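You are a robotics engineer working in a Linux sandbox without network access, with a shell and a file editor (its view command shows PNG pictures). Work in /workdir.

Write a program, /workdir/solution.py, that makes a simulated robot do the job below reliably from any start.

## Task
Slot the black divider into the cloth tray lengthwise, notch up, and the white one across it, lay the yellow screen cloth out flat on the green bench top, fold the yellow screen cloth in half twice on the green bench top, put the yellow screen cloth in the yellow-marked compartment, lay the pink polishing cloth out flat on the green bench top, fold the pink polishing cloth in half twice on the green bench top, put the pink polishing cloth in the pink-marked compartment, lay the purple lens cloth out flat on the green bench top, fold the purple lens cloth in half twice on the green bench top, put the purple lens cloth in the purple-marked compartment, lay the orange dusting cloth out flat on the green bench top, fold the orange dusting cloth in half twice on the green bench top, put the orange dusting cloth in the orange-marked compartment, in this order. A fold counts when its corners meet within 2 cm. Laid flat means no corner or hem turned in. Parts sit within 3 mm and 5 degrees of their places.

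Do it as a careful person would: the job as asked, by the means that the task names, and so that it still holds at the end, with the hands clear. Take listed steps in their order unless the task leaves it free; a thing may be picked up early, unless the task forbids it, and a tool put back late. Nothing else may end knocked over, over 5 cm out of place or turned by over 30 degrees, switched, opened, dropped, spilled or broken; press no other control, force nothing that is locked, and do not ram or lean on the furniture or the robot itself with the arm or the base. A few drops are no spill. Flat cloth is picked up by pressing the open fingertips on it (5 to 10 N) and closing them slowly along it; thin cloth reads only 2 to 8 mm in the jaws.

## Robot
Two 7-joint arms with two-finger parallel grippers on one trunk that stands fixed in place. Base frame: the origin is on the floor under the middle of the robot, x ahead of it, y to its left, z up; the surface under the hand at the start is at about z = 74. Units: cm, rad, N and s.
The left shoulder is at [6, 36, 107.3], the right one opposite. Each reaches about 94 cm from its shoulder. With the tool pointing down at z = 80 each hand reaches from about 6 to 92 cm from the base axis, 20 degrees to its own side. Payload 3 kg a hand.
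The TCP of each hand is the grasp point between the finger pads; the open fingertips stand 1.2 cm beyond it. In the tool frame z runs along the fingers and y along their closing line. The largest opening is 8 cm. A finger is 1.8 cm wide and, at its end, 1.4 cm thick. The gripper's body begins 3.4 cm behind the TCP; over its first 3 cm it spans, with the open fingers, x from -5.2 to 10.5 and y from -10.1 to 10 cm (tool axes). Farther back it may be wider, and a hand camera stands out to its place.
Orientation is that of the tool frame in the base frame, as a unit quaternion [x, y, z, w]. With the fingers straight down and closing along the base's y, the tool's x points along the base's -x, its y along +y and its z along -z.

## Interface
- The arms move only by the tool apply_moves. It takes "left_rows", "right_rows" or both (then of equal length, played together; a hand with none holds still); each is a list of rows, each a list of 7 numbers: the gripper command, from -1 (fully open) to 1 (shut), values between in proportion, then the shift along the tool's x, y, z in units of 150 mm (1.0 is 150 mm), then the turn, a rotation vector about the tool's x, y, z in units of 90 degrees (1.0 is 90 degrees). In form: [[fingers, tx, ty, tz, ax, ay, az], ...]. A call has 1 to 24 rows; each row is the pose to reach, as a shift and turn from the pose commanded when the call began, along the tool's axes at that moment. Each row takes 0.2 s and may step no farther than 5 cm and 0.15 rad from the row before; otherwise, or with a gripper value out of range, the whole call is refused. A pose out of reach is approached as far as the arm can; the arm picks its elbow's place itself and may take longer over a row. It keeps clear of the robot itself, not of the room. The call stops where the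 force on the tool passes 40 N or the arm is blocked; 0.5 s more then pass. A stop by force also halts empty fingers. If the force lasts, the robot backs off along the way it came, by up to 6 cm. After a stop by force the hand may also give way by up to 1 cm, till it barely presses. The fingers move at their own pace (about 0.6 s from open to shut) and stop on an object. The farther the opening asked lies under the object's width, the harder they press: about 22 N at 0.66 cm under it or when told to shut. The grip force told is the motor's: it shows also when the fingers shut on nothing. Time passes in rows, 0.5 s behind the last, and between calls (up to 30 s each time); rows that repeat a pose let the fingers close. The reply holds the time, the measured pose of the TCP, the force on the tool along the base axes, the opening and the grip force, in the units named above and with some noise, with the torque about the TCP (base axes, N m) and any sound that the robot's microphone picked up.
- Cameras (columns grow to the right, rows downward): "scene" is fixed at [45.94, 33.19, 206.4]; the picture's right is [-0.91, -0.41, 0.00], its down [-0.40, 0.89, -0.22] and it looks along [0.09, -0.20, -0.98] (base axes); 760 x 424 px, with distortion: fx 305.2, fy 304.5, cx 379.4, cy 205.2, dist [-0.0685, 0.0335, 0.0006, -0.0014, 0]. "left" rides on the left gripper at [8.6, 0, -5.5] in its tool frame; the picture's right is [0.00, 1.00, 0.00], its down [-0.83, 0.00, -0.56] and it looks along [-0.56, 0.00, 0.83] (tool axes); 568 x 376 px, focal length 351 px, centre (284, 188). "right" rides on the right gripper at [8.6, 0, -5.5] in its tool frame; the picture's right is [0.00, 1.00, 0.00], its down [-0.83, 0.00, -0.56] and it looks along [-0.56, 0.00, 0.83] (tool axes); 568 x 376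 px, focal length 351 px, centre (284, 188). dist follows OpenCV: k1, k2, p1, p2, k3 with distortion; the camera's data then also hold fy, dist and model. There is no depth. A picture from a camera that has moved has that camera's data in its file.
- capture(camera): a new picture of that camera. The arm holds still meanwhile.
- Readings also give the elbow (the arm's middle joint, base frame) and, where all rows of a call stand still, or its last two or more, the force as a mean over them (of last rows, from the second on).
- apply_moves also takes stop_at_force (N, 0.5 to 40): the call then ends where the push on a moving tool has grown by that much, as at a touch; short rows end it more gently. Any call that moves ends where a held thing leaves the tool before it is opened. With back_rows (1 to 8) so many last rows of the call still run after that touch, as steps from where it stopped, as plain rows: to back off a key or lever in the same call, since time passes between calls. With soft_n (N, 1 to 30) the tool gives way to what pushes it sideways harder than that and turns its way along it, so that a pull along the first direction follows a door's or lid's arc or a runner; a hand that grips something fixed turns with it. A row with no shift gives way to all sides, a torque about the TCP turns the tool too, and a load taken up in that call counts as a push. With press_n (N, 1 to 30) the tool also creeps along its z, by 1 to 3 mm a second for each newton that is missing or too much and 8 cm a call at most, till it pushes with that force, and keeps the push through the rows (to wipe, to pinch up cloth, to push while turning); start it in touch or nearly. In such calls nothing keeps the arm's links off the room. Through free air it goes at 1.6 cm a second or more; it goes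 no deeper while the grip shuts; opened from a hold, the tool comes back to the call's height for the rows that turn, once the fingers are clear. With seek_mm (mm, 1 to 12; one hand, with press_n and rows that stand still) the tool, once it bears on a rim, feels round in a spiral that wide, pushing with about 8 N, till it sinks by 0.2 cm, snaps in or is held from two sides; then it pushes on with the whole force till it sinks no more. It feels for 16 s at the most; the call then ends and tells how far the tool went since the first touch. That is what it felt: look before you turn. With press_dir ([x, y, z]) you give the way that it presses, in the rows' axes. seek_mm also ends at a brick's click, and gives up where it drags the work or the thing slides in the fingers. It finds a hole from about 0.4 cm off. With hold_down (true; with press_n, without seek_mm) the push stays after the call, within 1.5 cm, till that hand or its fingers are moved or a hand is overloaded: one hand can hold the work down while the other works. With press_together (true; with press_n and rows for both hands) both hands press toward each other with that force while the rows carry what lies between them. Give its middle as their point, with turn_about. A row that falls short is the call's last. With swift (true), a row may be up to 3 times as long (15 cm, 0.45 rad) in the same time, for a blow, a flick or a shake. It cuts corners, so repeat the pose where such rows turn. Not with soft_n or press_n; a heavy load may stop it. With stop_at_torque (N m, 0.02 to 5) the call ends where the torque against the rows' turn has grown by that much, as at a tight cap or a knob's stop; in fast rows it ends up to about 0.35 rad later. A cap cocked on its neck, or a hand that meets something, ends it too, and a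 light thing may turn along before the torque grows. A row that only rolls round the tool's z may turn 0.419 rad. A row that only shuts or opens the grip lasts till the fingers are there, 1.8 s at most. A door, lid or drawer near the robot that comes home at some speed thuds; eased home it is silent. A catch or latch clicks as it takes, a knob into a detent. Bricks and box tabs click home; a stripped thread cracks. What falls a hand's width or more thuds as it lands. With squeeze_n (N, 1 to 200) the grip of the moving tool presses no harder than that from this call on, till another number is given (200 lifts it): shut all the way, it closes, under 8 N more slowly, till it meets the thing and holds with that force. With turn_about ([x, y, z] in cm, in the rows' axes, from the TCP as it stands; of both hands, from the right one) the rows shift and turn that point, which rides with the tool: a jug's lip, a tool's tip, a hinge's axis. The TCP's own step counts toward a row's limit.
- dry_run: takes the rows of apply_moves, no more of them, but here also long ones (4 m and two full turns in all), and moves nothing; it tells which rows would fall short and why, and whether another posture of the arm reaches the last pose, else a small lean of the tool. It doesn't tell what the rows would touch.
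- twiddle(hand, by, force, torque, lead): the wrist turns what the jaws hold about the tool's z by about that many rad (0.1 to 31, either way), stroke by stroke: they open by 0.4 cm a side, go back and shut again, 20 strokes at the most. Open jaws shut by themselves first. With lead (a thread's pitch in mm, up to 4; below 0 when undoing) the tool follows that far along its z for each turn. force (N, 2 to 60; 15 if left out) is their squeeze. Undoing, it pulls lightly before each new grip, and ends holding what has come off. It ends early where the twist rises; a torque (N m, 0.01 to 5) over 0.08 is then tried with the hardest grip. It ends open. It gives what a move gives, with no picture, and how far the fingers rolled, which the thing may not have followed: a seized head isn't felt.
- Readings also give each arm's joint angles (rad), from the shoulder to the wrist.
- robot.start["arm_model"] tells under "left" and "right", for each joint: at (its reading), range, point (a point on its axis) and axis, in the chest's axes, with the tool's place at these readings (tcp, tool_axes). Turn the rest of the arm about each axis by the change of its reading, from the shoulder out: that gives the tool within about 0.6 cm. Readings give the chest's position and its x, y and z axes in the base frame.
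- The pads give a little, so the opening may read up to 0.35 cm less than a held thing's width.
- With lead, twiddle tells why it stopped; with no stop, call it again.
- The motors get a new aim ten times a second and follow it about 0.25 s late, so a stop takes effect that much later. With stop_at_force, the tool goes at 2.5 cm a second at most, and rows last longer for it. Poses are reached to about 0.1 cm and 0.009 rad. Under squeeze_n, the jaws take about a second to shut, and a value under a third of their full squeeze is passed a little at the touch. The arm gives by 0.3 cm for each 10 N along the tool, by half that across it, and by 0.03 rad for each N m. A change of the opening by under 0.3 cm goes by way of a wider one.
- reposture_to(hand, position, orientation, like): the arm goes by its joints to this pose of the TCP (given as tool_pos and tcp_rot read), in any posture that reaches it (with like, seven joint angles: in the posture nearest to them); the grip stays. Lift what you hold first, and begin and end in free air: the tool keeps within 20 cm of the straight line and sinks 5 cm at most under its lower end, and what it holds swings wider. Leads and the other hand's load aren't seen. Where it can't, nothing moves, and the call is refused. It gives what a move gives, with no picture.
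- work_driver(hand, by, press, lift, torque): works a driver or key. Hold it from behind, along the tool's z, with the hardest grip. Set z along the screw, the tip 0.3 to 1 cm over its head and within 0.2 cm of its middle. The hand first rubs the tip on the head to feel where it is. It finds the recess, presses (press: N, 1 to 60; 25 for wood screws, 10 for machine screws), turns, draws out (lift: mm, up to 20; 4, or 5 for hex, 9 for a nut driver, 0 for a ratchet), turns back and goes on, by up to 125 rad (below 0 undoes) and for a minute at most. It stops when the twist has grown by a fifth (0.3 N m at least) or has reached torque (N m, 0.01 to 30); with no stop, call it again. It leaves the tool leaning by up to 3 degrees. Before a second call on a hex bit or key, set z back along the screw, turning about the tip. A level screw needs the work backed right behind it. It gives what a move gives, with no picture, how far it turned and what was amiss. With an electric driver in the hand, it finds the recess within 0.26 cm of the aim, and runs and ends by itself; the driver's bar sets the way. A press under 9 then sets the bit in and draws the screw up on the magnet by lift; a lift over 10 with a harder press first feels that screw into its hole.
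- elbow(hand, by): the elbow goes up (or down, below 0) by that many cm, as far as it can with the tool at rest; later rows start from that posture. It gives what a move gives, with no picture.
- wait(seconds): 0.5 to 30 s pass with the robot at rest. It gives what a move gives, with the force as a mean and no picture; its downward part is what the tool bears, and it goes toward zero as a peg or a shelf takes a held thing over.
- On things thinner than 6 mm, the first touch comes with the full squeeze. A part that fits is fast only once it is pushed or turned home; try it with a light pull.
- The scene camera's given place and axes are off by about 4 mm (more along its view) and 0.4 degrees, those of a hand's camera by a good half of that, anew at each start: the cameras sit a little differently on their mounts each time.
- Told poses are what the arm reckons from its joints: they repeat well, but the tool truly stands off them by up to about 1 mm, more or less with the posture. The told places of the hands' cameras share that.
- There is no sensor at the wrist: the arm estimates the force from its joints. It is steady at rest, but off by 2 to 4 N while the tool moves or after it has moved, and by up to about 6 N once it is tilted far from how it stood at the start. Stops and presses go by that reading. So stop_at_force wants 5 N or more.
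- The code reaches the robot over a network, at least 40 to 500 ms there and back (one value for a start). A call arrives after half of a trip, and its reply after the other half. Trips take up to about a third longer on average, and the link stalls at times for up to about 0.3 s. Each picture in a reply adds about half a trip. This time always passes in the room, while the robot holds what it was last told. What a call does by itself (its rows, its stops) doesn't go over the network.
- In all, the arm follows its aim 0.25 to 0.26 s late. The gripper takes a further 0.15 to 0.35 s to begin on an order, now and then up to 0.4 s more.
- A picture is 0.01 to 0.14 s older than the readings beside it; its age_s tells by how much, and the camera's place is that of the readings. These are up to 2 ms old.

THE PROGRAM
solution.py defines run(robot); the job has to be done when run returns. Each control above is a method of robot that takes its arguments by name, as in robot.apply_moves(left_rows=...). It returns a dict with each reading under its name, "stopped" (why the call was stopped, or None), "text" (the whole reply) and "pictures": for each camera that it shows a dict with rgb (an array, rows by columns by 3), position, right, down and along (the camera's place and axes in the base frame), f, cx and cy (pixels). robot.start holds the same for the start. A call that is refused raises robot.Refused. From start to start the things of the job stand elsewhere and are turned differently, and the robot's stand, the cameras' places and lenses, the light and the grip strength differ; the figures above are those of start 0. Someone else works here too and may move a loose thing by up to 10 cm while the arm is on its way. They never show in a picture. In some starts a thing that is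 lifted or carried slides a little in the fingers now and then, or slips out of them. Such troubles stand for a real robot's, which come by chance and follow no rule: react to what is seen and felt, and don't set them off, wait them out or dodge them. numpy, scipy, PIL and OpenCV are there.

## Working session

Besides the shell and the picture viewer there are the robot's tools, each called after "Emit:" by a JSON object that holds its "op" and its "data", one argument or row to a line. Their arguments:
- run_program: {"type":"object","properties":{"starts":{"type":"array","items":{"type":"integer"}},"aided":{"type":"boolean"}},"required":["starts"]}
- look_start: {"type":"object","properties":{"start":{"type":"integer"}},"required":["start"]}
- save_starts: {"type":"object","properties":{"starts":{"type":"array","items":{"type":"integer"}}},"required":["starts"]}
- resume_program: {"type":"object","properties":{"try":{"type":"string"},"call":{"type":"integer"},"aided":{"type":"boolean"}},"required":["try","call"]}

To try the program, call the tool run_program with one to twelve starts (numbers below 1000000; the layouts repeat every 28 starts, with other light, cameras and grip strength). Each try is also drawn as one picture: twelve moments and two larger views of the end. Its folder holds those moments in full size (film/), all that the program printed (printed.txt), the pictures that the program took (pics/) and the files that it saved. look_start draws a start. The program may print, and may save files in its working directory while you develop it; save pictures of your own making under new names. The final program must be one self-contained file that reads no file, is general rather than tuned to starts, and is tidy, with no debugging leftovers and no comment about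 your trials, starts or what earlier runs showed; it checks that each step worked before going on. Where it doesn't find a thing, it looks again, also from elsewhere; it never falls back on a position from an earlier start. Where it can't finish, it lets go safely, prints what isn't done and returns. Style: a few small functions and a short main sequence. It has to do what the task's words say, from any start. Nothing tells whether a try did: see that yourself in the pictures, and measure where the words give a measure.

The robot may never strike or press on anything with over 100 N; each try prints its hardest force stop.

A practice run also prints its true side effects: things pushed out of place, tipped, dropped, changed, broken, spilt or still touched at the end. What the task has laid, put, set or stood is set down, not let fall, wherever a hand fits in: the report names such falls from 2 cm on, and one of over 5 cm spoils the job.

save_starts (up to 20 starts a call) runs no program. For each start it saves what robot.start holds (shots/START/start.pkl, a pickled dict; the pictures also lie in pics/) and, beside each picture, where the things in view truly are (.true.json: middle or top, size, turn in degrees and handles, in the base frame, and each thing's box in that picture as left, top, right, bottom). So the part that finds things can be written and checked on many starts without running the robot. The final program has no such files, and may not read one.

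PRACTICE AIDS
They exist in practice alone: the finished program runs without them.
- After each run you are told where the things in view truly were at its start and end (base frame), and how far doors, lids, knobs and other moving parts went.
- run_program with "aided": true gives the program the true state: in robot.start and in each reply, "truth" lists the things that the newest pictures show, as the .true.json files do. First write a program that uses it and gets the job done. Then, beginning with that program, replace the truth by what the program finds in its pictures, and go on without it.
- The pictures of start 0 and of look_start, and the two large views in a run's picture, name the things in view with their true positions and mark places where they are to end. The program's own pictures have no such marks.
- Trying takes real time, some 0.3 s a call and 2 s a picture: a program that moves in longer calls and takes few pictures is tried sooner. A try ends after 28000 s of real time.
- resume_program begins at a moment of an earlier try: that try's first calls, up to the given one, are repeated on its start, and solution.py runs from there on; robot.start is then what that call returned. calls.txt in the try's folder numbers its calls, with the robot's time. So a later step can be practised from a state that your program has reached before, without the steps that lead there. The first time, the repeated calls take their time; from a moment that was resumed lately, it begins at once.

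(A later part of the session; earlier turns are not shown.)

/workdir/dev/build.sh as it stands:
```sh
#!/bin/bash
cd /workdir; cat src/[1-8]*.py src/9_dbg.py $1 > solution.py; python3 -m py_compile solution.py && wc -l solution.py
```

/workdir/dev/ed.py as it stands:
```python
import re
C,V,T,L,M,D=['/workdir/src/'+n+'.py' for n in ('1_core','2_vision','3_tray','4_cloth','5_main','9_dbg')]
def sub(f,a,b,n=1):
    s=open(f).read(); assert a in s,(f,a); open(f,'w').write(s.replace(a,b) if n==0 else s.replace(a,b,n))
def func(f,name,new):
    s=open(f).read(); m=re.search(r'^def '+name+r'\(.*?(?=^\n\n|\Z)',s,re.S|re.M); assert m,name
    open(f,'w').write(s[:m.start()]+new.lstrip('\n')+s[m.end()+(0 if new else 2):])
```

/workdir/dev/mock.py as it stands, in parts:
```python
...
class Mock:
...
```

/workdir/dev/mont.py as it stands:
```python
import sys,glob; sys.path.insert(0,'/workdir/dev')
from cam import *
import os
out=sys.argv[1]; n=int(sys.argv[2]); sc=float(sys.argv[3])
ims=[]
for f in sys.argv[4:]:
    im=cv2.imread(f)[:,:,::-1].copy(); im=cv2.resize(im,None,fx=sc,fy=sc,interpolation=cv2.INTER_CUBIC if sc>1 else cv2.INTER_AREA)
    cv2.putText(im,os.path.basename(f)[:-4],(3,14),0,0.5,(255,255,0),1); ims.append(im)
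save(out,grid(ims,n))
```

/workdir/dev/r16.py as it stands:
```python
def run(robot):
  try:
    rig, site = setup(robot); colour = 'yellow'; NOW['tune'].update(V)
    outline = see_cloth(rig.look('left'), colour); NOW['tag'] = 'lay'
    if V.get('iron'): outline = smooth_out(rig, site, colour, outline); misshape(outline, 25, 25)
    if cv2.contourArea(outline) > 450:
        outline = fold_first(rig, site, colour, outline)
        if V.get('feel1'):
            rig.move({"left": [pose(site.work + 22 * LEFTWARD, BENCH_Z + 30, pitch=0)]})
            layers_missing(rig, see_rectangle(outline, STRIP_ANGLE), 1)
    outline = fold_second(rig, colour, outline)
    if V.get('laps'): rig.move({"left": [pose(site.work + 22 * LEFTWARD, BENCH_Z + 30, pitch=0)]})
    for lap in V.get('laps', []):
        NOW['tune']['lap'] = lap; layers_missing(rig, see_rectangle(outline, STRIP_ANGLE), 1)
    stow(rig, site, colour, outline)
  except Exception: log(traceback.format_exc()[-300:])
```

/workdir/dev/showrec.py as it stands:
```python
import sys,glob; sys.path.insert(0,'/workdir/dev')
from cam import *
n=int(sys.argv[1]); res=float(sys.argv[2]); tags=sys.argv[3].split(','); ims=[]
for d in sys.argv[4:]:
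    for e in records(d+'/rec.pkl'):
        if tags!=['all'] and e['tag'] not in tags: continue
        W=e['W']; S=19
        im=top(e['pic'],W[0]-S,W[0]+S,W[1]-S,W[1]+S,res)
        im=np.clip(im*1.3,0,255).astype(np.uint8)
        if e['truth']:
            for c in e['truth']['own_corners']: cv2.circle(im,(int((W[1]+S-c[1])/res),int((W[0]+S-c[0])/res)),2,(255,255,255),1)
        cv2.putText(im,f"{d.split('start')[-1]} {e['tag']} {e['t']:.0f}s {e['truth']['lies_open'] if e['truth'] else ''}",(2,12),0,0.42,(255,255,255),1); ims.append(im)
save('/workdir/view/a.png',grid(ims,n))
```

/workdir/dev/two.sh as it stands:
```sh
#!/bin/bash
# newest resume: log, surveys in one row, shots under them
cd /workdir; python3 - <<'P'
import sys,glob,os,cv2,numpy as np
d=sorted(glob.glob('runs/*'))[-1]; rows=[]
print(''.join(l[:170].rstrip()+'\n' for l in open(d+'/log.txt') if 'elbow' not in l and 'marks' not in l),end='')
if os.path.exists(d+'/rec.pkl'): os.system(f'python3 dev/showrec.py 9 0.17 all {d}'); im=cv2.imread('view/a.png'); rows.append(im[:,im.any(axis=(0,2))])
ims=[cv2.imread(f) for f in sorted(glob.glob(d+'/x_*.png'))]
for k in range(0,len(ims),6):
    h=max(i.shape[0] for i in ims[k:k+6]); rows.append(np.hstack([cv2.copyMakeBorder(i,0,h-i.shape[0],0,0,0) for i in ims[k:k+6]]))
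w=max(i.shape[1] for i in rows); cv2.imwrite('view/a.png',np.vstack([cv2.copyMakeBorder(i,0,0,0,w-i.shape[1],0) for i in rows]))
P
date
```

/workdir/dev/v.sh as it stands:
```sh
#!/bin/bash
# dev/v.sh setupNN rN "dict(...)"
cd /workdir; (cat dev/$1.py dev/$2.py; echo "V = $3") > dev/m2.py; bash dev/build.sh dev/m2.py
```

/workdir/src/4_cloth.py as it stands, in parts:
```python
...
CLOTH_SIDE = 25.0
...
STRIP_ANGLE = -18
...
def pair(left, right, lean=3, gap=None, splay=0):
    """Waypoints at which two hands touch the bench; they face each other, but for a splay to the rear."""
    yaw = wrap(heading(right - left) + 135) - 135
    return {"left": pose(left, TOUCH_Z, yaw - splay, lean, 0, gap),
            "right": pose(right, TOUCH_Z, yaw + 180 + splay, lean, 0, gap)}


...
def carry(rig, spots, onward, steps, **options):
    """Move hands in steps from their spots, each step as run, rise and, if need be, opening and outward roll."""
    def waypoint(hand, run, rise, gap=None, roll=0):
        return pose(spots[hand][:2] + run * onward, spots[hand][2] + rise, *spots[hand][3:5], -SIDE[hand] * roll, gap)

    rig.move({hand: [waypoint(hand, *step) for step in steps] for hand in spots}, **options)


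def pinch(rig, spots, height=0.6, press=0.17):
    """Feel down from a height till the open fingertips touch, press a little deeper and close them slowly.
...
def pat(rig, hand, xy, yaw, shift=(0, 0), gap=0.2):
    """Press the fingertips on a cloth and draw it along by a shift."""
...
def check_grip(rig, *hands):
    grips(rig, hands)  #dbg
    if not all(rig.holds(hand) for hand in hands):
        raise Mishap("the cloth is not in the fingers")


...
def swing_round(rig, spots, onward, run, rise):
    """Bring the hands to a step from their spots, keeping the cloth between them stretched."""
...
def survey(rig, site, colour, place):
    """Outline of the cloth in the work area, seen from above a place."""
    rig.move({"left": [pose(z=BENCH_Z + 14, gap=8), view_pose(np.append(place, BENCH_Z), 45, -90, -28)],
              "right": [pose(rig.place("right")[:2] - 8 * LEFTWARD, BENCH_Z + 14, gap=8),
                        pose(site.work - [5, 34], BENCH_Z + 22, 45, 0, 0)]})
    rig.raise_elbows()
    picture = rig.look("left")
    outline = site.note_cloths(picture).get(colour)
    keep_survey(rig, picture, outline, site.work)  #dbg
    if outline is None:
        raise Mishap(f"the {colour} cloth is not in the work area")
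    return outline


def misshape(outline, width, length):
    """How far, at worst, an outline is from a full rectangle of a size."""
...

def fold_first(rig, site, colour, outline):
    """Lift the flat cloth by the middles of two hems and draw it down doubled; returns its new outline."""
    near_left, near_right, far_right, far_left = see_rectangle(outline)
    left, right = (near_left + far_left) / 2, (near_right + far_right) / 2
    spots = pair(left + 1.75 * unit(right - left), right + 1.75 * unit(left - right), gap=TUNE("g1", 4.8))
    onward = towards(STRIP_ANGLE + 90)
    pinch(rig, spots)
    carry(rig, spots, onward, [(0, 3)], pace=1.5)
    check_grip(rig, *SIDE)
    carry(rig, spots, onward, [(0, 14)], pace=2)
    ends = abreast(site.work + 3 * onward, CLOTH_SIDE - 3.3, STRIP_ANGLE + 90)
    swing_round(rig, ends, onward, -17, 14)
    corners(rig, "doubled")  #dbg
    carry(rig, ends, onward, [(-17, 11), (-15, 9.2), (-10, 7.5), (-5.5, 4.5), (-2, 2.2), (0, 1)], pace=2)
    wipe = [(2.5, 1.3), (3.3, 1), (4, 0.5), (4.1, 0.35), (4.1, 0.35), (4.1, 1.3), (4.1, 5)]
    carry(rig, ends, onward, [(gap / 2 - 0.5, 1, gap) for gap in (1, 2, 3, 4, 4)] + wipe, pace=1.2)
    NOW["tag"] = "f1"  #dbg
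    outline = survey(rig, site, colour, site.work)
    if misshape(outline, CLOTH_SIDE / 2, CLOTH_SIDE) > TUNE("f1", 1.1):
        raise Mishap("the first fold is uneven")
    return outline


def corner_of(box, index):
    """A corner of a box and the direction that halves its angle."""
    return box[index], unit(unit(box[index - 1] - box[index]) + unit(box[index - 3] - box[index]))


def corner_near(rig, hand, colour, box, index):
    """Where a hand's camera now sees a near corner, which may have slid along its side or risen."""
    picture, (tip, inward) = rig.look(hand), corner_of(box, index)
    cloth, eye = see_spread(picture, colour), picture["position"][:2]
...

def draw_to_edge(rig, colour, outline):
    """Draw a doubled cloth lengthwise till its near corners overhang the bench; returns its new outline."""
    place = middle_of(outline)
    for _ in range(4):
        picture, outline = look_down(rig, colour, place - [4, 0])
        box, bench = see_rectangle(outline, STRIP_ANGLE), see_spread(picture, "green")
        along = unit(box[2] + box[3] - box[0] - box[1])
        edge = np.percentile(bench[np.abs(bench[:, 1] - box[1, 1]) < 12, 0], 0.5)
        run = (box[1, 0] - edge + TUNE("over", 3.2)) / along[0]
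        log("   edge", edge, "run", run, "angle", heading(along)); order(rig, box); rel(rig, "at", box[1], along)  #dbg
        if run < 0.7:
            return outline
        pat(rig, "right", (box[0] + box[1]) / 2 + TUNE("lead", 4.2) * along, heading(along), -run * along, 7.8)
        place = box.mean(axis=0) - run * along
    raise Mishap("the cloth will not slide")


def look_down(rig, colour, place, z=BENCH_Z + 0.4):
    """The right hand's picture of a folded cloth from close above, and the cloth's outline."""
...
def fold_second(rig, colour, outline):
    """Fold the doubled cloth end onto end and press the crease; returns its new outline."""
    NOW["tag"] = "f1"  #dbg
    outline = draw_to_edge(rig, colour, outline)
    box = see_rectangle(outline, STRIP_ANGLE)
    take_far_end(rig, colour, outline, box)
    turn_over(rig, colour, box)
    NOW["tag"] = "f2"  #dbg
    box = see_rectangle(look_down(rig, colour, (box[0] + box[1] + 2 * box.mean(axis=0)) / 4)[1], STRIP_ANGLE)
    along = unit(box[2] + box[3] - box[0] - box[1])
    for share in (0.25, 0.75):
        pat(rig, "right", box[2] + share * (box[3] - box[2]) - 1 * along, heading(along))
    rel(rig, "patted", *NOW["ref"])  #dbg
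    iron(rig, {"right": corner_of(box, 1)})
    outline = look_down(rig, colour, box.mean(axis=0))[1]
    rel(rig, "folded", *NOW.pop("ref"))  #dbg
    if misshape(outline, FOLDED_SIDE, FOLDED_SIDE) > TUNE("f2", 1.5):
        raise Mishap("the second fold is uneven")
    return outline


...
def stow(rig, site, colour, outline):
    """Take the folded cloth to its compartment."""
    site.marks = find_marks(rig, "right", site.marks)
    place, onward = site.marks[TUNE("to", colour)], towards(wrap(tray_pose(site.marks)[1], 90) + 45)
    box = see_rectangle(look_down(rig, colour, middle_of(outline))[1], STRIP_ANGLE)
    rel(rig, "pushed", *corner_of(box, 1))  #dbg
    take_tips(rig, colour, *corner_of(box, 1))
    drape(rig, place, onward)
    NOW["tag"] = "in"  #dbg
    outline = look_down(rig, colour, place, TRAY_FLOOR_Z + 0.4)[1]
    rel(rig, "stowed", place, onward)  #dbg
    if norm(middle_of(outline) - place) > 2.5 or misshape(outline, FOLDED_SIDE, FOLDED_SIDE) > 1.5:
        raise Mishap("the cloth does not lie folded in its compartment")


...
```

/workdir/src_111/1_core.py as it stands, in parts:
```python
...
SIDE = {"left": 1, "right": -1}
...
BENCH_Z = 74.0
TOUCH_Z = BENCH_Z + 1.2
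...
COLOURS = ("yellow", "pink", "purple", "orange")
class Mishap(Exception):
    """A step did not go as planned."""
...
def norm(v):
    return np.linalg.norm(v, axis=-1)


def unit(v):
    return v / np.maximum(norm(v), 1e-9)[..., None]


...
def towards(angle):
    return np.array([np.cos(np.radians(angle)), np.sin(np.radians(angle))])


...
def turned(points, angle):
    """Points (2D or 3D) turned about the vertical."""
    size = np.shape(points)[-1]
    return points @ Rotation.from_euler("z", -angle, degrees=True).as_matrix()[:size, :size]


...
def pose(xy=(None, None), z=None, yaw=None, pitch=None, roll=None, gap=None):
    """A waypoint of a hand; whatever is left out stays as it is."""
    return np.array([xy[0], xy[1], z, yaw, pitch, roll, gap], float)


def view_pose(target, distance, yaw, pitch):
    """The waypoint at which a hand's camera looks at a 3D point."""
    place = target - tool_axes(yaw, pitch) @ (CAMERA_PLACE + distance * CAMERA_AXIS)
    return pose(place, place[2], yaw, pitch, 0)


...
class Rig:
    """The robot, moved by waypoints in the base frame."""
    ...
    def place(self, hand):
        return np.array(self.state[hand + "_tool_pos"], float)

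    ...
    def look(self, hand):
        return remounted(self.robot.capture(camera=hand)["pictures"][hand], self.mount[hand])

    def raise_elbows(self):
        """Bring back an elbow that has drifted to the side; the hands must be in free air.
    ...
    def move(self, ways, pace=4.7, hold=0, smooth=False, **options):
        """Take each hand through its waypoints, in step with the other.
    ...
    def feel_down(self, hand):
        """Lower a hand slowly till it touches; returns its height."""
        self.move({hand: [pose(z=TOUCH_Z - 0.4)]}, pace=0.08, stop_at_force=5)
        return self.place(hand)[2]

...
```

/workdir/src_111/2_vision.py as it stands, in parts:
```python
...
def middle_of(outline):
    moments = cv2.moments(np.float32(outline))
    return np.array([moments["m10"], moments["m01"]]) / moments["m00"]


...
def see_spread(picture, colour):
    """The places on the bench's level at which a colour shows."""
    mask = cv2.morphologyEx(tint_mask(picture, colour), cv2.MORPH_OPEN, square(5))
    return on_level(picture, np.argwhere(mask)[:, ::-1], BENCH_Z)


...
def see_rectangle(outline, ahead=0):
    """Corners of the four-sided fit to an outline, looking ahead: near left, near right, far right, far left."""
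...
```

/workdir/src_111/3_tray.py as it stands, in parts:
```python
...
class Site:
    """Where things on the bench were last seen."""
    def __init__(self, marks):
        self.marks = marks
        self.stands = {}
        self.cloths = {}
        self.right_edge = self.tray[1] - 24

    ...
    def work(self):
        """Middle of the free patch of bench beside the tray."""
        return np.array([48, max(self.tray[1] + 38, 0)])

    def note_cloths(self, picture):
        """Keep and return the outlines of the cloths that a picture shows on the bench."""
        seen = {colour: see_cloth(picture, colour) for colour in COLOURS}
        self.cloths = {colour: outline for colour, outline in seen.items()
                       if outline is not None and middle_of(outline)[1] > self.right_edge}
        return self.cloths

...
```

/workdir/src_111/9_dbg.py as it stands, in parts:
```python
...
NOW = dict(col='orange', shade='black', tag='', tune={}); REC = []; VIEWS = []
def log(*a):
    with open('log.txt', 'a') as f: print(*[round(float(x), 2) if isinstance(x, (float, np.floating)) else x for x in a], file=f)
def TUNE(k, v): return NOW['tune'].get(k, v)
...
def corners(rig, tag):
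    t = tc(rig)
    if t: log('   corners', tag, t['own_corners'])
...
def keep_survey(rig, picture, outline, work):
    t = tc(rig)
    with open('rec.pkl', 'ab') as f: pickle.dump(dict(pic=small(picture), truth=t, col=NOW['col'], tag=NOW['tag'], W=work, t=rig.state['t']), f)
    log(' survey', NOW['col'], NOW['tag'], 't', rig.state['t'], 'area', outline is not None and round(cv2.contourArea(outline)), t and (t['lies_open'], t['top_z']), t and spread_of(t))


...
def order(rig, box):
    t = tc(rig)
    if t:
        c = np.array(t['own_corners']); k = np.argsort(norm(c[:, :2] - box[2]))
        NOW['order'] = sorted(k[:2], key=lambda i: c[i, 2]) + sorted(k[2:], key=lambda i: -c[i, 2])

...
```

View /workdir/view/a.png

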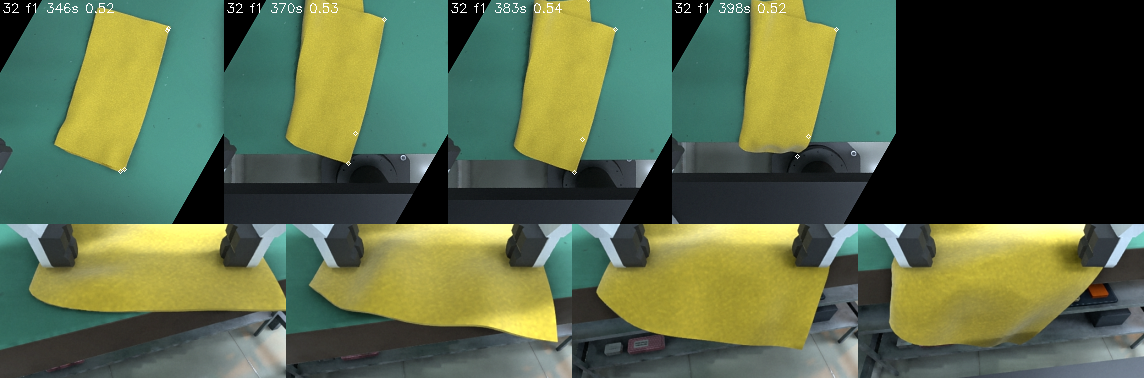

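```bash
cd /workdir; cat > /tmp/e.py <<'E'
exec(open('dev/ed.py').read())
func(L,'draw_to_edge','')
func(L,'pat','''def pat(rig, hand, xy, yaw):
    """Press the shut fingertips on a cloth."""
    rig.move({hand: [pose(xy, TOUCH_Z + 5, yaw, 0, 0, 0.2), pose(z=TOUCH_Z + 1.4)]}, pace=3, hold=1)
    rig.feel_down(hand)
    rig.move({hand: [pose(z=TOUCH_Z + 1.4), pose(z=TOUCH_Z + 5)]})
''')
sub(L,'''    outline = draw_to_edge(rig, colour, outline)
    box = see_rectangle(outline, STRIP_ANGLE)
''','''    box = see_rectangle(outline, STRIP_ANGLE)
    order(rig, box); log("   tip at", box[1])  #dbg
''')
func(L,'fold_first','''def fold_first(rig, site, colour, outline):
    """Lift the flat cloth by its middle line and draw it down doubled; returns its new outline.

    Its near corners come to overhang the bench, so that a finger can later get under them.
    """
    near_left, near_right, far_right, far_left = see_rectangle(outline)
    left, right = (near_left + far_left) / 2, (near_right + far_right) / 2
    spots = pair(left + 6.5 * unit(right - left), right + 1.75 * unit(left - right), gap=TUNE("g1", 4.8))
    along, onward = towards(STRIP_ANGLE), towards(STRIP_ANGLE + 90)
    pinch(rig, spots)
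    carry(rig, spots, onward, [(0, 3)], pace=1.5)
    check_grip(rig, *SIDE)
    carry(rig, spots, onward, [(0, 14)], pace=2)
    tips = np.array([site.edge - TUNE("over", 3), site.work[1] - 6.5])
    grip = tips + 12.1 * onward + 6.5 * along
    ends = pair(grip, grip + norm(spots["left"][:2] - spots["right"][:2]) * along, lean=6)
    ends["left"][4] = -3
    swing_round(rig, ends, onward, -17, 14)
    corners(rig, "doubled")  #dbg
    carry(rig, ends, onward, [(-17, 11), (-15, 9.2), (-10, 7.5), (-5.5, 4.5), (-2, 2.2), (0, 1)], pace=2)
    wipe = [(2.5, 1.3), (3.3, 1), (4, 0.5), (4.1, 0.35), (4.1, 0.35), (4.1, 1.3), (4.1, 3)]
    carry(rig, ends, onward, [(0, 1, 1)], hold=1)
    carry(rig, ends, onward, [(gap / 2 - 0.5, 1, gap) for gap in (2, 3, 4, 4)] + wipe, pace=1.2)
    carry(rig, ends, along, [(6, 9)])
    NOW["tag"] = "f1"  #dbg
    rig.move({"left": [pose(grip + [14, 12], BENCH_Z + 20)], "right": [pose(grip + [22, -14], BENCH_Z + 16, 90)]})
    outline = look_down(rig, colour, tips + 12 * along + 6 * onward)
    if misshape(outline, CLOTH_SIDE / 2, CLOTH_SIDE) > TUNE("f1", 1.1):
        raise Mishap("the first fold is uneven")
    return outline
''')
func(L,'look_down','''def look_down(rig, colour, place, z=BENCH_Z + 0.3):
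    """Outline of a folded cloth, seen by the right hand from close above a place."""
    rig.move({"right": [view_pose(np.append(place, z), 36, 60, -30), pose(gap=8)], "left": [rig.rest["left"]]})
    rig.raise_elbows()
    picture = rig.look("right")
    outline = see_cloth(picture, colour, z)
    keep_survey(rig, picture, outline, place)  #dbg
    if outline is None:
        raise Mishap(f"the {colour} cloth is not where it was put")
    return outline
''')
s=open(L).read()
s=s.replace('/ 4)[1], STRIP','/ 4), STRIP').replace('box.mean(axis=0))[1]','box.mean(axis=0))').replace('middle_of(outline))[1]','middle_of(outline))').replace('TRAY_FLOOR_Z + 0.4)[1]','TRAY_FLOOR_Z + 0.4)')
open(L,'w').write(s)
sub(L,'''    outline = site.note_cloths(picture).get(colour)
    keep''','''    outline, bench = site.note_cloths(picture).get(colour), see_spread(picture, "green")
    site.edge = np.percentile(bench[np.abs(bench[:, 1] - place[1]) < 20, 0], 0.3)
    log("   edge", site.edge)  #dbg
    keep''')
sub(T,'''        self.right_edge =''','''        self.edge = None
        self.right_edge =''')
E
python3 /tmp/e.py; grep -n "look_down" src/4_cloth.py; bash dev/build.sh; cat > dev/t2.py <<'E'
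exec(open('/workdir/dev/mock.py').read())
def box(x0,x1,y0,y1):
    c=np.array([[x0,y0],[x1,y0],[x1,y1],[x0,y1],[x0,y0]]); return np.float32(np.vstack([np.linspace(c[i],c[i+1],100) for i in range(4)]))
def rb(c,l,w,a): return np.float32(c+turned(box(0,l,0,w),a))
shot=lambda *a:0; keep_survey=lambda *a:0; leaves_layer=lambda *a:False; corner_near=lambda r,h,c,b,i:b[i]
for off in (-10,0,10):
  for col in ('purple',) if off else COLOURS:
    print('off',off,col); rig=Rig(Mock()); tray=np.array([45,-31.+off]); marks=dict(zip(COLOURS,tray+np.array([[-8.7,8.2],[8.7,8.2],[-8.7,-8.2],[8.7,-8.2]])))
    site=Site(marks); site.edge=23; rig.rest['left'][1]+=site.work[1]; see_marks=lambda p: marks
    W=site.work; T=np.array([20,W[1]-6.5]); O=[rb(T,25,12.8,STRIP_ANGLE)]+[rb(T,12.8,12.8,STRIP_ANGLE)]*3+[rb(marks[col]-6.4,12.8,12.8,0)]
    see_cloth=lambda p,c,*a: O.pop(0) if len(O)>1 else O[0]
    rig.move({"left": [view_pose(np.append(W, BENCH_Z), 45, -90, -28)],"right": [pose(site.work - [5, 34], BENCH_Z + 22, 45, 0, 0)]}); rig.raise_elbows()
    o=fold_first(rig,site,col,rb(W-12.5,25,25,0)); o=fold_second(rig,col,o); stow(rig,site,col,o); print(rig.state['t'])
E
python3 dev/t2.py 2>&1 | cut -c1-190 | awk '!s[$0]++' | head -50
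```

```text
461:    outline = look_down(rig, colour, tips + 12 * along + 6 * onward)
542:def look_down(rig, colour, place, z=BENCH_Z + 0.3):
562:    box = see_rectangle(look_down(rig, colour, (box[0] + box[1] + 2 * box.mean(axis=0)) / 4), STRIP_ANGLE)
568:    outline = look_down(rig, colour, box.mean(axis=0))
611:    box = see_rectangle(look_down(rig, colour, middle_of(outline)), STRIP_ANGLE)
616:    outline = look_down(rig, colour, place, TRAY_FLOOR_Z + 0.4)
1330 solution.py
off -10 purple
  tight 14 [ 0.84  0.24  0.36  2.28  0.37 -0.1   0.09  2.71] [ 25. -13.  89.] [ 41. -18.  89.] ['swing_round', 'fold_first', '<module>']
  tight 16 [0.69 0.37 0.19 2.62 0.57 0.54 0.12 2.24] [30.  3. 76.] [46. -2. 76.] ['carry', 'fold_first', '<module>']
  tight 17 [0.56 0.27 0.23 2.71 0.61 0.55 0.12 2.13] [31.  7. 78.] [47.  2. 78.] ['carry', 'fold_first', '<module>']
  tight 16 [0.52 0.21 0.32 2.51 0.5  0.41 0.1  2.15] [36.  1. 84.] [52. -4. 84.] ['carry', 'fold_first', '<module>']
  tight 26 [-0.14  0.41  0.89  2.56 -0.11  0.41  1.05  2.99] [31.  2. 81.] [27. -8. 81.] ['arc', 'turn_over', 'fold_second']
  tight 26 [-0.09  0.48  0.84  2.58  0.65  0.37  0.29  3.  ] [28.  3. 79.] [24. -7. 79.] ['arc', 'turn_over', 'fold_second']
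  tight 35 [-0.37  0.22  0.99  2.45  0.65  0.37  0.29  3.  ] [44.  4. 90.] [24. -7. 79.] ['turn_over', 'fold_second', '<module>']
  short right 1.2 [21.7  -6.11 76.3 ] [ 0.93  0.42  0.12  2.97 -0.   -0.58 -0.13] ['turn_over', 'fold_second']
  tight 36 [-0.37  0.22  0.99  2.45  0.93  0.42  0.12  2.97] [44.  4. 90.] [22. -6. 76.] ['arc', 'turn_over', 'fold_second']
  short right 1.2 [21.7  -6.11 76.3 ] [ 0.93  0.42  0.12  2.97 -0.   -0.58 -0.13] ['let_go', 'turn_over']
  tight 36 [-0.37  0.22  0.99  2.45  0.93  0.42  0.12  2.97] [44.  4. 90.] [22. -6. 76.] ['carry', 'let_go', 'turn_over']
  short right 1.2 [20.85 -5.83 76.8 ] [ 1.    0.4   0.09  2.98 -0.   -0.58 -0.09] ['let_go', 'turn_over']
  tight 36 [-0.37  0.22  0.99  2.45  1.    0.4   0.09  2.98] [44.  4. 90.] [21. -6. 77.] ['carry', 'let_go', 'turn_over']
  short right 1.5 [18.09 -4.93 79.2 ] [ 1.28  0.31 -0.07  3.03 -0.   -0.58  0.06] ['let_go', 'turn_over']
  tight 37 [-0.37  0.22  0.99  2.45  1.28  0.31 -0.07  3.03] [44.  4. 90.] [18. -5. 79.] ['carry', 'let_go', 'turn_over']
  tight 51 [ 0.02 -0.04  0.17  2.15  1.4  -0.23 -0.31  2.98] [ 58.  26. 106.] [19. -7. 87.] ['iron', 'fold_second', '<module>']
181.2
off 0 yellow
  tight 15 [ 0.72  0.08  0.42  2.5   0.29 -0.01  0.31  2.6 ] [25. -6. 89.] [ 41. -11.  89.] ['swing_round', 'fold_first', '<module>']
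  tight 18 [0.59 0.3  0.16 2.79 0.54 0.64 0.23 2.07] [30. 10. 76.] [46.  5. 76.] ['carry', 'fold_first', '<module>']
  tight 18 [0.42 0.2  0.23 2.86 0.57 0.67 0.24 1.94] [31. 14. 78.] [47.  9. 78.] ['carry', 'fold_first', '<module>']
  tight 17 [0.35 0.1  0.39 2.67 0.44 0.52 0.25 1.99] [36.  8. 84.] [52.  3. 84.] ['carry', 'fold_first', '<module>']
178.4
off 0 pink
off 0 purple
off 0 orange
off 10 purple
  tight 18 [ 0.64 -0.17  0.43  2.78  0.15  0.18  0.61  2.4 ] [25.  4. 89.] [41. -1. 89.] ['swing_round', 'fold_first', '<module>']
  tight 20 [0.49 0.23 0.04 2.97 0.52 0.83 0.4  1.76] [30. 20. 76.] [46. 15. 76.] ['carry', 'fold_first', '<module>']
  tight 20 [0.26 0.12 0.12 3.02 0.56 0.88 0.41 1.59] [31. 24. 78.] [47. 19. 78.] ['carry', 'fold_first', '<module>']
175.2
```

```bash
cd /workdir && cat > /tmp/e.py <<'E'
exec(open('dev/ed.py').read())
sub(L,'site.work[1] - 6.5])','max(site.work[1] - 7, 7)])')
sub(L,'''along, lean=6)
    ends["left"][4] = -3''','''along, lean=10)
    ends["left"][4] = -6''')
sub(L,'(4.1, 1.3), (4.1, 3)]','(4.1, 1.3), (4.1, 2.3)]')
sub('dev/t2.py','W[1]-6.5','max(W[1]-7,7)')
E
python3 /tmp/e.py; bash dev/build.sh; python3 dev/t2.py 2>&1 | cut -c1-190 | awk '!s[$0]++' | head -50; sed -i "s/outline = see_cloth(rig.look('left'), colour); NOW/site.edge = 23.1; outline = see_cloth(rig.look('left'), colour); NOW/" dev/r16.py; bash dev/v.sh setup32 r16 "dict(iron=1,f1=2,f2=3,to='orange')"
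```

```text
1330 solution.py
off -10 purple
  tight 17 [ 0.63 -0.06  0.45  2.66  0.43  0.11  0.27  2.45] [25.  0. 89.] [41. -5. 89.] ['swing_round', 'fold_first', '<module>']
  tight 18 [0.46 0.25 0.17 2.89 0.64 0.74 0.21 1.86] [30. 16. 76.] [46. 11. 76.] ['carry', 'fold_first', '<module>']
  tight 19 [0.32 0.17 0.19 2.94 0.68 0.8  0.2  1.7 ] [31. 20. 78.] [47. 15. 78.] ['carry', 'fold_first', '<module>']
  tight 18 [0.28 0.02 0.34 2.77 0.57 0.64 0.21 1.77] [36. 15. 84.] [52.  9. 84.] ['carry', 'fold_first', '<module>']
  tight 18 [ 0.13 -0.04  0.06  2.15  1.08  0.39 -0.05  1.65] [ 58.  26. 106.] [ 34.  11. 101.] ['look_down', 'fold_first', '<module>']
  tight 16 [-0.97 -0.1   1.14  2.15  1.84  0.52 -0.88  1.67] [ 58.  26. 106.] [ 29.  13. 101.] ['look_down', 'fold_second', '<module>']
  tight 18 [ 0.02 -0.04  0.17  2.15  1.01  0.37  0.12  1.68] [ 58.  26. 106.] [ 29.  13. 101.] ['look_down', 'fold_second', '<module>']
  tight 18 [ 0.02 -0.04  0.17  2.15  0.56  0.44  0.66  1.68] [ 58.  26. 106.] [ 29.  13. 101.] ['look_down', 'stow', '<module>']
182.2
off 0 yellow
  tight 17 [ 0.64 -0.06  0.44  2.66  0.3   0.11  0.4   2.45] [25.  0. 89.] [41. -5. 89.] ['swing_round', 'fold_first', '<module>']
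  tight 19 [0.33 0.17 0.18 2.94 0.61 0.81 0.29 1.69] [31. 20. 78.] [47. 15. 78.] ['carry', 'fold_first', '<module>']
  tight 18 [0.3  0.01 0.32 2.77 0.48 0.65 0.3  1.77] [36. 15. 84.] [52.  9. 84.] ['carry', 'fold_first', '<module>']
184.4
off 0 pink
181.4
off 0 purple
off 0 orange
off 10 purple
  tight 18 [ 0.66 -0.14  0.39  2.74  0.09  0.19  0.64  2.38] [25.  3. 89.] [41. -2. 89.] ['swing_round', 'fold_first', '<module>']
  tight 20 [0.45 0.23 0.12 2.94 0.48 0.84 0.42 1.75] [30. 19. 76.] [46. 14. 76.] ['carry', 'fold_first', '<module>']
  tight 20 [0.33 0.15 0.11 2.98 0.53 0.91 0.42 1.58] [31. 23. 78.] [47. 18. 78.] ['carry', 'fold_first', '<module>']
  tight 34 [-1.55  0.19  1.81  2.65  1.11  0.46  0.14  2.58] [44. 21. 90.] [24. 10. 79.] ['turn_over', 'fold_second', '<module>']
  tight 36 [-1.55  0.19  1.81  2.65  1.2   0.54  0.12  2.55] [44. 21. 90.] [22. 10. 76.] ['arc', 'turn_over', 'fold_second']
  tight 36 [-1.55  0.19  1.81  2.65  1.2   0.54  0.12  2.55] [44. 21. 90.] [22. 10. 76.] ['carry', 'let_go', 'turn_over']
  tight 36 [-1.55  0.19  1.81  2.65  1.24  0.53  0.11  2.55] [44. 21. 90.] [21. 11. 77.] ['carry', 'let_go', 'turn_over']
  tight 36 [-1.55  0.19  1.81  2.65  1.39  0.45  0.05  2.57] [44. 21. 90.] [18. 12. 79.] ['carry', 'let_go', 'turn_over']
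  tight 24 [-2.26  0.1   2.15  2.16  1.62  0.53 -0.61  1.54] [ 58.  43. 106.] [ 29.  16. 101.] ['look_down', 'fold_second', '<module>']
1352 solution.py
```

Emit:
{"op": "resume_program", "data": {
  "try": "081_start32",
  "call": 128,
  "aided": true
}}

```text
start 32: the program ran to its end; ended at 419 s after 56 calls; force stops 0; side effects: cl yellow is still touched; picture: runs/113_start32/film.png
truly, at the start (base frame, cm): black divider middle [68.6, 5.7, 76.5], turned -80.0 degrees; white divider middle [73.8, 6.6, 76.5], turned -80.0 degrees; yellow screen cloth middle [35.2, 27.4, 75.7], its own corners [[38.9, 26.5, 74.1], [34.3, 35.1, 74.1], [31.3, 21.8, 74.6], [36.6, 16.1, 74.2]], 22% lying open; green bench top top [63.0, 2.5, 74.0], turned 90.0 degrees; yellow-marked compartment top [36.3, -22.8, 74.4], turned -90.0 degrees; pink polishing cloth middle [37.8, 51.6, 75.8], its own corners [[39.9, 44.9, 74.1], [32.3, 53.0, 74.1], [33.4, 63.5, 74.1], [42.4, 48.2, 74.2]], 38% lying open; pink-marked compartment top [53.7, -22.8, 74.4], turned -90.0 degrees; purple lens cloth middle [59.2, 52.7, 75.5], its own corners [[61.9, 57.5, 74.1], [56.0, 63.1, 74.1], [49.4, 58.6, 75.8], [58.7, 49.1, 74.1]], 38% lying open; purple-marked compartment top [36.3, -39.2, 74.4], turned -90.0 degrees; orange dusting cloth middle [64.5, 19.1, 77.4], its own corners [[62.5, 12.9, 74.9], [57.1, 19.4, 74.1], [61.9, 18.4, 78.7], [74.6, 16.9, 77.0]], 23% lying open; orange-marked compartment top [53.7, -39.2, 74.4], turned -90.0 degrees; divider stand middle [71.2, 6.1, 75.0], turned -80.0 degrees; cloth tray middle [45.0, -31.0, 76.0], turned -90.0 degrees
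truly, at the end (base frame, cm): black divider middle [68.6, 5.7, 76.5], turned -80.0 degrees; white divider middle [73.8, 6.6, 76.5], turned -80.0 degrees; yellow screen cloth middle [28.7, 11.5, 75.0], its own corners [[24.8, 6.7, 78.1], [24.7, 6.8, 78.4], [20.6, 7.9, 74.0], [20.8, 8.1, 73.1]], 27% lying open; green bench top top [63.0, 2.5, 74.0], turned 90.0 degrees; yellow-marked compartment top [36.3, -22.8, 74.4], turned -90.0 degrees; pink polishing cloth middle [37.8, 51.6, 75.8], its own corners [[39.9, 44.9, 74.1], [32.3, 53.0, 74.1], [33.4, 63.5, 74.1], [42.4, 48.2, 74.2]], 38% lying open; pink-marked compartment top [53.7, -22.8, 74.4], turned -90.0 degrees; purple lens cloth middle [59.2, 52.7, 75.5], its own corners [[61.9, 57.5, 74.1], [56.0, 63.1, 74.1], [49.4, 58.6, 75.8], [58.7, 49.1, 74.1]], 38% lying open; purple-marked compartment top [36.3, -39.2, 74.4], turned -90.0 degrees; orange dusting cloth middle [84.3, 33.4, 76.1], its own corners [[79.6, 31.6, 74.1], [77.7, 32.6, 74.1], [78.4, 37.2, 74.2], [85.6, 31.7, 74.1]], 25% lying open; orange-marked compartment top [53.7, -39.2, 74.4], turned -90.0 degrees; cloth tray middle [45.0, -31.0, 76.0], turned -90.0 degrees; divider stand middle [71.2, 6.1, 75.0], turned -80.0 degrees
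```

```bash
cd /workdir && bash dev/two.sh
```

```text
   iron 314.3 {'left': (74.14, [-2.1, 0.2, 5.3]), 'right': (74.05, [-2.4, 1.4, 4.1])} None
   iron 332.4 {'left': (74.16, [-2.2, -0.4, 3.5]), 'right': (74.08, [0.9, 3.3, 4.5])} None
   edge 23.13
 survey yellow lay t 340.6 area 621 (1.0, 74.6) [24.9 24.9 25.3 25.4 35.3 35.8]
  shape [25.04 23.99 25.25 25.37] blunt 0.17 ragged 0.35
   pinch 354.5 0 [75.46, 75.4] [(6.5, 0.21), (4.5, 0.23)]
   grips 0.21 28.0 [ 6.2 10.6  2.9] 0.23 28.6 [ 1.7 10.3  3.8]
   !! 360.9 {'left': 7.965917572995015, 'right': 2.8227262854140927}
   grips 0.21 28.0 [ 5.5  2.2 12.5] 0.23 28.1 [ 4.   0.6 11.6]
   corners doubled [[45.1, -7.6, 77.2], [42.9, -8.1, 77.1], [26.1, 9.3, 77.0], [28.2, 10.8, 77.0]]
 survey yellow f1 t 379.1 area 315 (0.52, 75.7) [ 0.5  1.  24.7 24.8 25.  25.1]
  shape [12.76 25.06 12.28 25.11] blunt 0.38 ragged 0.34
   tip at [20.55  7.89]
   rel strip [[-0.0, -0.0, 0.1], [-0.3, -0.0, 0.5], [-25.1, -0.1, 0.1], [-25.0, 0.2, -0.9]] 25.1
   scoop 391.8 {'right': (73.99, 0.26)}
   grips 0.26 28.1 [0.7 0.  0.1]
   beyond -0.33
   grips 0.26 28.1 [0.7 0.  0.1]
   rel scooped [[-4.5, 0.0, 2.1], [-4.6, 0.2, 2.3], [-25.1, -0.1, 0.0], [-25.0, 0.2, -0.9]] 20.7
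   pinch 402.5 0 [75.42] [(3.5, 0.21)]
   grips 0.21 12.4 [-10.6  -1.4   0.1] 0.26 28.2 [ 0.7 -0.   0.1]
   end moved [0.1, -0.0]
^^^^^^^^^^^^^^^^^^^^^^^^^^^^^^^^^^^^^^^^^^^^^^^^^^^^^^^^^^^^^^^^^^^^^^^^^^^^^^^^^^^^^^^^^
  File "solution.py", line 160, in move
    raise Mishap(stopped)
<run_path>.Mishap: stopped in row 2 (left hand): the arm was blocked (forearm on something outside); the commanded pose is now the measured one

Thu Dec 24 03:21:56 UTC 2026
```

View /workdir/view/a.png

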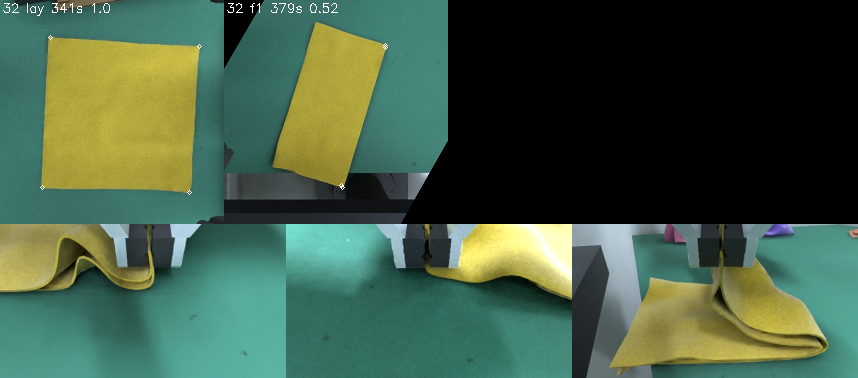

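```bash
cd /workdir && awk '$1>356 && $1<380 || $1>402' runs/113_start32/trace.txt | sed -E 's/ +/ /g; s/F\[[^]]*\]//g' | cut -c1-250; grep elbow runs/113_start32/log.txt; cat dev/clear.py dev/kin.py | head -40; python3 dev/mont.py view/a.png 2 1 $(ls runs/113_start32/film/* | tail -1) $(ls runs/113_start32/pics/*right.png | tail -1)
```

```text
357.2 l [ 47.74 11.76 89.26 -92.51 3. -0.18 0.21]  q[ 0.59 0.11 -0.07 2.47 0.11 0.55 -1.19] r [47.08 -5.16 89.24 87.41 3.24 0.07 0.23]  q[ 0.44 0.18 0.19 2.38 0.02 0.56 -0.91] {} 
360.9 l [ 31.29 4.95 89.11 -42.34 -3.21 0.35 0.21]  q[ 0.78 -0.07 0.11 2.69 0.02 0.58 0.13] r [ 43.57 -5.68 89.23 142.95 8.09 0.05 0.23]  q[-0.55 0.34 1.17 2.42 -0.3 0.65 -1.65] {} 
365.2 l [ 29.99 16.44 76.17 -18.11 -5.87 -0.35 0.21]  q[0.63 0.25 0.09 2.88 0.24 0.1 0.16] r [ 45.98 11.19 76.1 161.62 9.82 0.31 0.23]  q[ 0.15 0.93 0.72 1.82 -0.64 0.75 -1.63] {} 
366.7 l [ 30.1 16.42 76.17 -18.09 -6.05 0.08 1.01]  q[0.66 0.25 0.06 2.88 0.22 0.12 0.18] r [ 46.13 11.35 76.22 162.22 10.13 -0.16 1.04]  q[ 0.15 0.94 0.73 1.81 -0.64 0.75 -1.64] {} 
369.5 l [ 31.3 20.45 77.47 -17.73 -6.16 0.08 4. ]  q[0.58 0.17 0.01 2.93 0.19 0.14 0.09] r [ 47.45 15.13 77.45 162.22 10.13 -0.16 4.03]  q[ 0.23 0.99 0.73 1.66 -0.61 0.84 -1.66] {} 
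370.6 l [ 35.75 14.67 84.37 -18.11 -5.77 -0.22 4. ]  q[ 0.65 0.01 -0.03 2.77 0.07 0.46 0.24] r [ 51.75 9.52 84.25 161.71 10.06 0.34 4.03]  q[ 0.05 0.85 0.81 1.73 -0.54 0.93 -1.77] {} 
373.2 l [ 44. 28.51 93.96 -17.85 -6.14 -0.04 4. ]  q[ 0.42 -0.22 -0.23 2.67 -0.09 0.79 -0.05] r [52.11 2.42 89.97 90.02 10.31 -0.25 4.03]  q[-0.01 0.45 0.69 2.12 -0.25 0.58 -0.76] {} 
377.3 r [ 34.48 10.93 101.23 60.37 -30.16 0.25 8.01]  q[ 0.49 0.47 0.65 1.64 -0.22 1.66 0.15] l [ 58. 32.95 106.07 -59.9 -0.11 0.2 8.01]  q[ 1.46 -0.32 -1.33 2.17 -0.36 1.08 -0.72] {} 
402.5 l [ 45.64 11.72 75.44 -97.03 4.8 -6.7 0.21]  q[ 2.57 -0.86 -2.21 2.33 -1.08 0.65 -0.5 ] {} 
405.1 l [ 39.83 13.64 82.52 -107.3 21.68 -7.28 0.21]  q[ 2.09 -0.92 -1.89 2.59 -0.94 0.64 -0.88] r [36.75 3.93 82.71 73.03 22.18 -0.07 0.26]  q[ 0.38 0.38 0.5 2.58 0.13 -0.12 -0.58] {} stopped in row 10 (left hand): the arm was blocked (forearm on so
406.8 l [ 38.92 13.54 82.68 -108.22 21.83 -8.18 0.21]  q[ 2.1 -0.87 -1.89 2.61 -0.87 0.63 -0.93] r [36.14 4.11 82.77 72.32 22.35 0.09 0.26]  q[ 0.39 0.37 0.51 2.58 0.13 -0.13 -0.56] {} stopped in row 2 (left hand): the arm was blocked (forearm on som
407.9 l [ 37.3 14.29 82.91 -108.72 21.97 -10. 0.21]  q[ 2.06 -0.88 -1.86 2.65 -0.85 0.66 -0.95] r [34.24 4.68 82.95 71.7 22.1 0.26 0.26]  q[ 0.47 0.35 0.48 2.61 0.16 -0.14 -0.52] {} stopped in row 3 (left hand): the arm was blocked (forearm on someth
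409.7 l [ 36.41 14.35 83.07 -109.4 21.87 -10.9 0.21]  q[ 2.06 -0.82 -1.85 2.67 -0.78 0.65 -1. ] r [33.46 4.9 83.08 71.08 22.16 0.47 0.26]  q[ 0.49 0.34 0.47 2.62 0.17 -0.15 -0.5 ] {} stopped in row 3 (left hand): the arm was blocked (forearm on somet
411.8 l [ 31.35 16.56 81.18 -111.47 22.13 -17.98 0.21]  q[ 2.02 -0.83 -1.88 2.74 -0.77 0.72 -1.07] r [27.5 6.71 81.24 69.04 21.84 -0.19 0.26]  q[ 0.85 0.37 0.3 2.64 0.34 -0.24 -0.43] {} 
413.1 l [ 30.36 17.16 80.2 -111.47 21.95 -19.12 0.21]  q[ 2.04 -0.83 -1.92 2.75 -0.79 0.72 -1.07] r [26.28 7.09 80.04 68.57 21.66 0.03 0.26]  q[ 0.9 0.41 0.3 2.63 0.36 -0.28 -0.42] {} stopped in row 2 (left hand): the arm was blocked (forearm on some
414.9 l [ 28.95 17.68 78.68 -112.08 21.83 -21.36 0.21]  q[ 2.09 -0.84 -1.98 2.76 -0.81 0.72 -1.07] r [24.96 7.43 78.78 68.34 22.1 -0.09 0.26]  q[ 0.94 0.45 0.29 2.63 0.38 -0.33 -0.4 ] {} 
416.1 l [ 28.84 17.72 78.79 -111.48 22.14 -21.07 3.02]  q[ 2.07 -0.84 -1.98 2.77 -0.81 0.7 -1.07] {} stopped in row 4 (left hand): the arm was blocked; the commanded pose is now the measured one
416.9 l [ 28.79 17.72 78.9 -111.81 22.13 -21.09 3.02]  q[ 2.07 -0.84 -1.98 2.77 -0.81 0.71 -1.08] {} stopped in row 2 (left hand): the arm was blocked (forearm on something outside); the commanded pose is now the measured one
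417.7 l [ 28.75 17.71 78.98 -112.07 22.18 -21.04 3.02]  q[ 2.07 -0.84 -1.97 2.77 -0.81 0.71 -1.08] {} stopped in row 2 (left hand): the arm was blocked; the commanded pose is now the measured one
418.6 l [ 28.63 17.66 79.06 -112.43 22.26 -20.99 3.02]  q[ 2.06 -0.84 -1.97 2.77 -0.81 0.71 -1.08] {} stopped in row 2 (left hand): the arm was blocked (forearm on something outside); the commanded pose is now the measured one
419.4 l [ 28.58 17.61 79.17 -112.6 22.28 -20.95 3.02]  q[ 2.06 -0.84 -1.96 2.77 -0.81 0.72 -1.08] {} stopped in row 2 (left hand): the arm was blocked (forearm on something outside); the commanded pose is now the measured one
   elbow 337.2 2.1 left [1.019, 0.066, -0.283] [0.731, 0.065, 0.014] 0.04 None
   elbow 339.3 1.3 right [-0.073, -0.342, 0.332] [0.234, -0.325, 0.007] 0.04 None
   elbow 377.3 0.0 left [1.464, -0.319, -1.326] [1.464, -0.319, -1.326] 0.0 None
   elbow 377.3 1.8 right [0.489, 0.469, 0.648] [0.956, 0.396, 0.084] 0.07 None
import sys; sys.path.insert(0,'/workdir/dev')
import kin,re,numpy as np
np.set_printoptions(precision=2,suppress=True,linewidth=200)
def links(h,q):
    x,R,P,A=kin.fk(h,q); e=P[3]; w=P[5]
    return np.linspace(e,w,12), np.linspace(w,x-R[:,2]*14,6)
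def clear(ql,qr):
    a,b=links('left',ql),links('right',qr)
    d=lambda u,v: np.linalg.norm(u[:,None]-v,axis=-1).min()
    return min(d(a[0],b[0]),d(a[0],b[1]),d(a[1],b[0]))
def parse(f):
    for l in open(f):
        yield float(l.split()[0]),{('left' if m[0]=='l' else 'right'):(np.array(m[1].split(),float),np.array(m[2].split(),float)) for m in re.findall(r'([lr]) \[([^\]]*)\] F\[[^\]]*\] q\[([^\]]*)\]',l)}
if __name__=='__main__':
    x,R,P,A=kin.fk('left',kin.M['left']['at']); print(P)
    Q={}
    for t,d in parse(sys.argv[1]):
        out=''
        for h,(p,q) in d.items():
            if h in Q:
                q2,e=kin.track(h,Q[h],p[:3],kin.tool(*p[3:6])); dev=np.linalg.norm(kin.fk(h,q2)[2][3]-kin.fk(h,q)[2][3])
                out+=f' {h[0]} {p[:5].round().astype(int)} q{q[:4]} dev {dev:.0f}'
            Q[h]=q
        if float(sys.argv[2])<=t<=float(sys.argv[3]) and len(d)==2: print(t,out,'clear %.0f'%clear(Q['left'],Q['right']))
import numpy as np, pickle
from scipy.spatial.transform import Rotation as Rot
M=pickle.load(open('/workdir/shots/0/start.pkl','rb'))['arm_model']
DOWN=np.diag([-1.,1,-1])
def tool(yaw=0.0, pitch=0.0, roll=0.0): return Rot.from_euler('ZYX', [yaw, -pitch, roll], degrees=True).as_matrix() @ DOWN
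def fk(h,q):
    m=M[h]; R=np.eye(3); t=np.array([0,0,107.3]); P=[];A=[]
    for i in range(7):
        p=np.array(m['point'][i]); a=np.array(m['axis'][i]); a/=np.linalg.norm(a)
        P.append(R@p+t); A.append(R@a)
        Q=Rot.from_rotvec(a*(q[i]-m['at'][i])).as_matrix(); t=t+R@(p-Q@p); R=R@Q
    return R@m['tcp']+t, R@np.array(m['tool_axes']).T, np.array(P), np.array(A)
def ik(h,q,p,R,it=30):
    q=np.array(q,float); lim=np.array(M[h]['range'])
    for _ in range(it):
        x,Q,P,A=fk(h,q); e=np.r_[(p-x)/100,Rot.from_matrix(R@Q.T).as_rotvec()*0.3]
```

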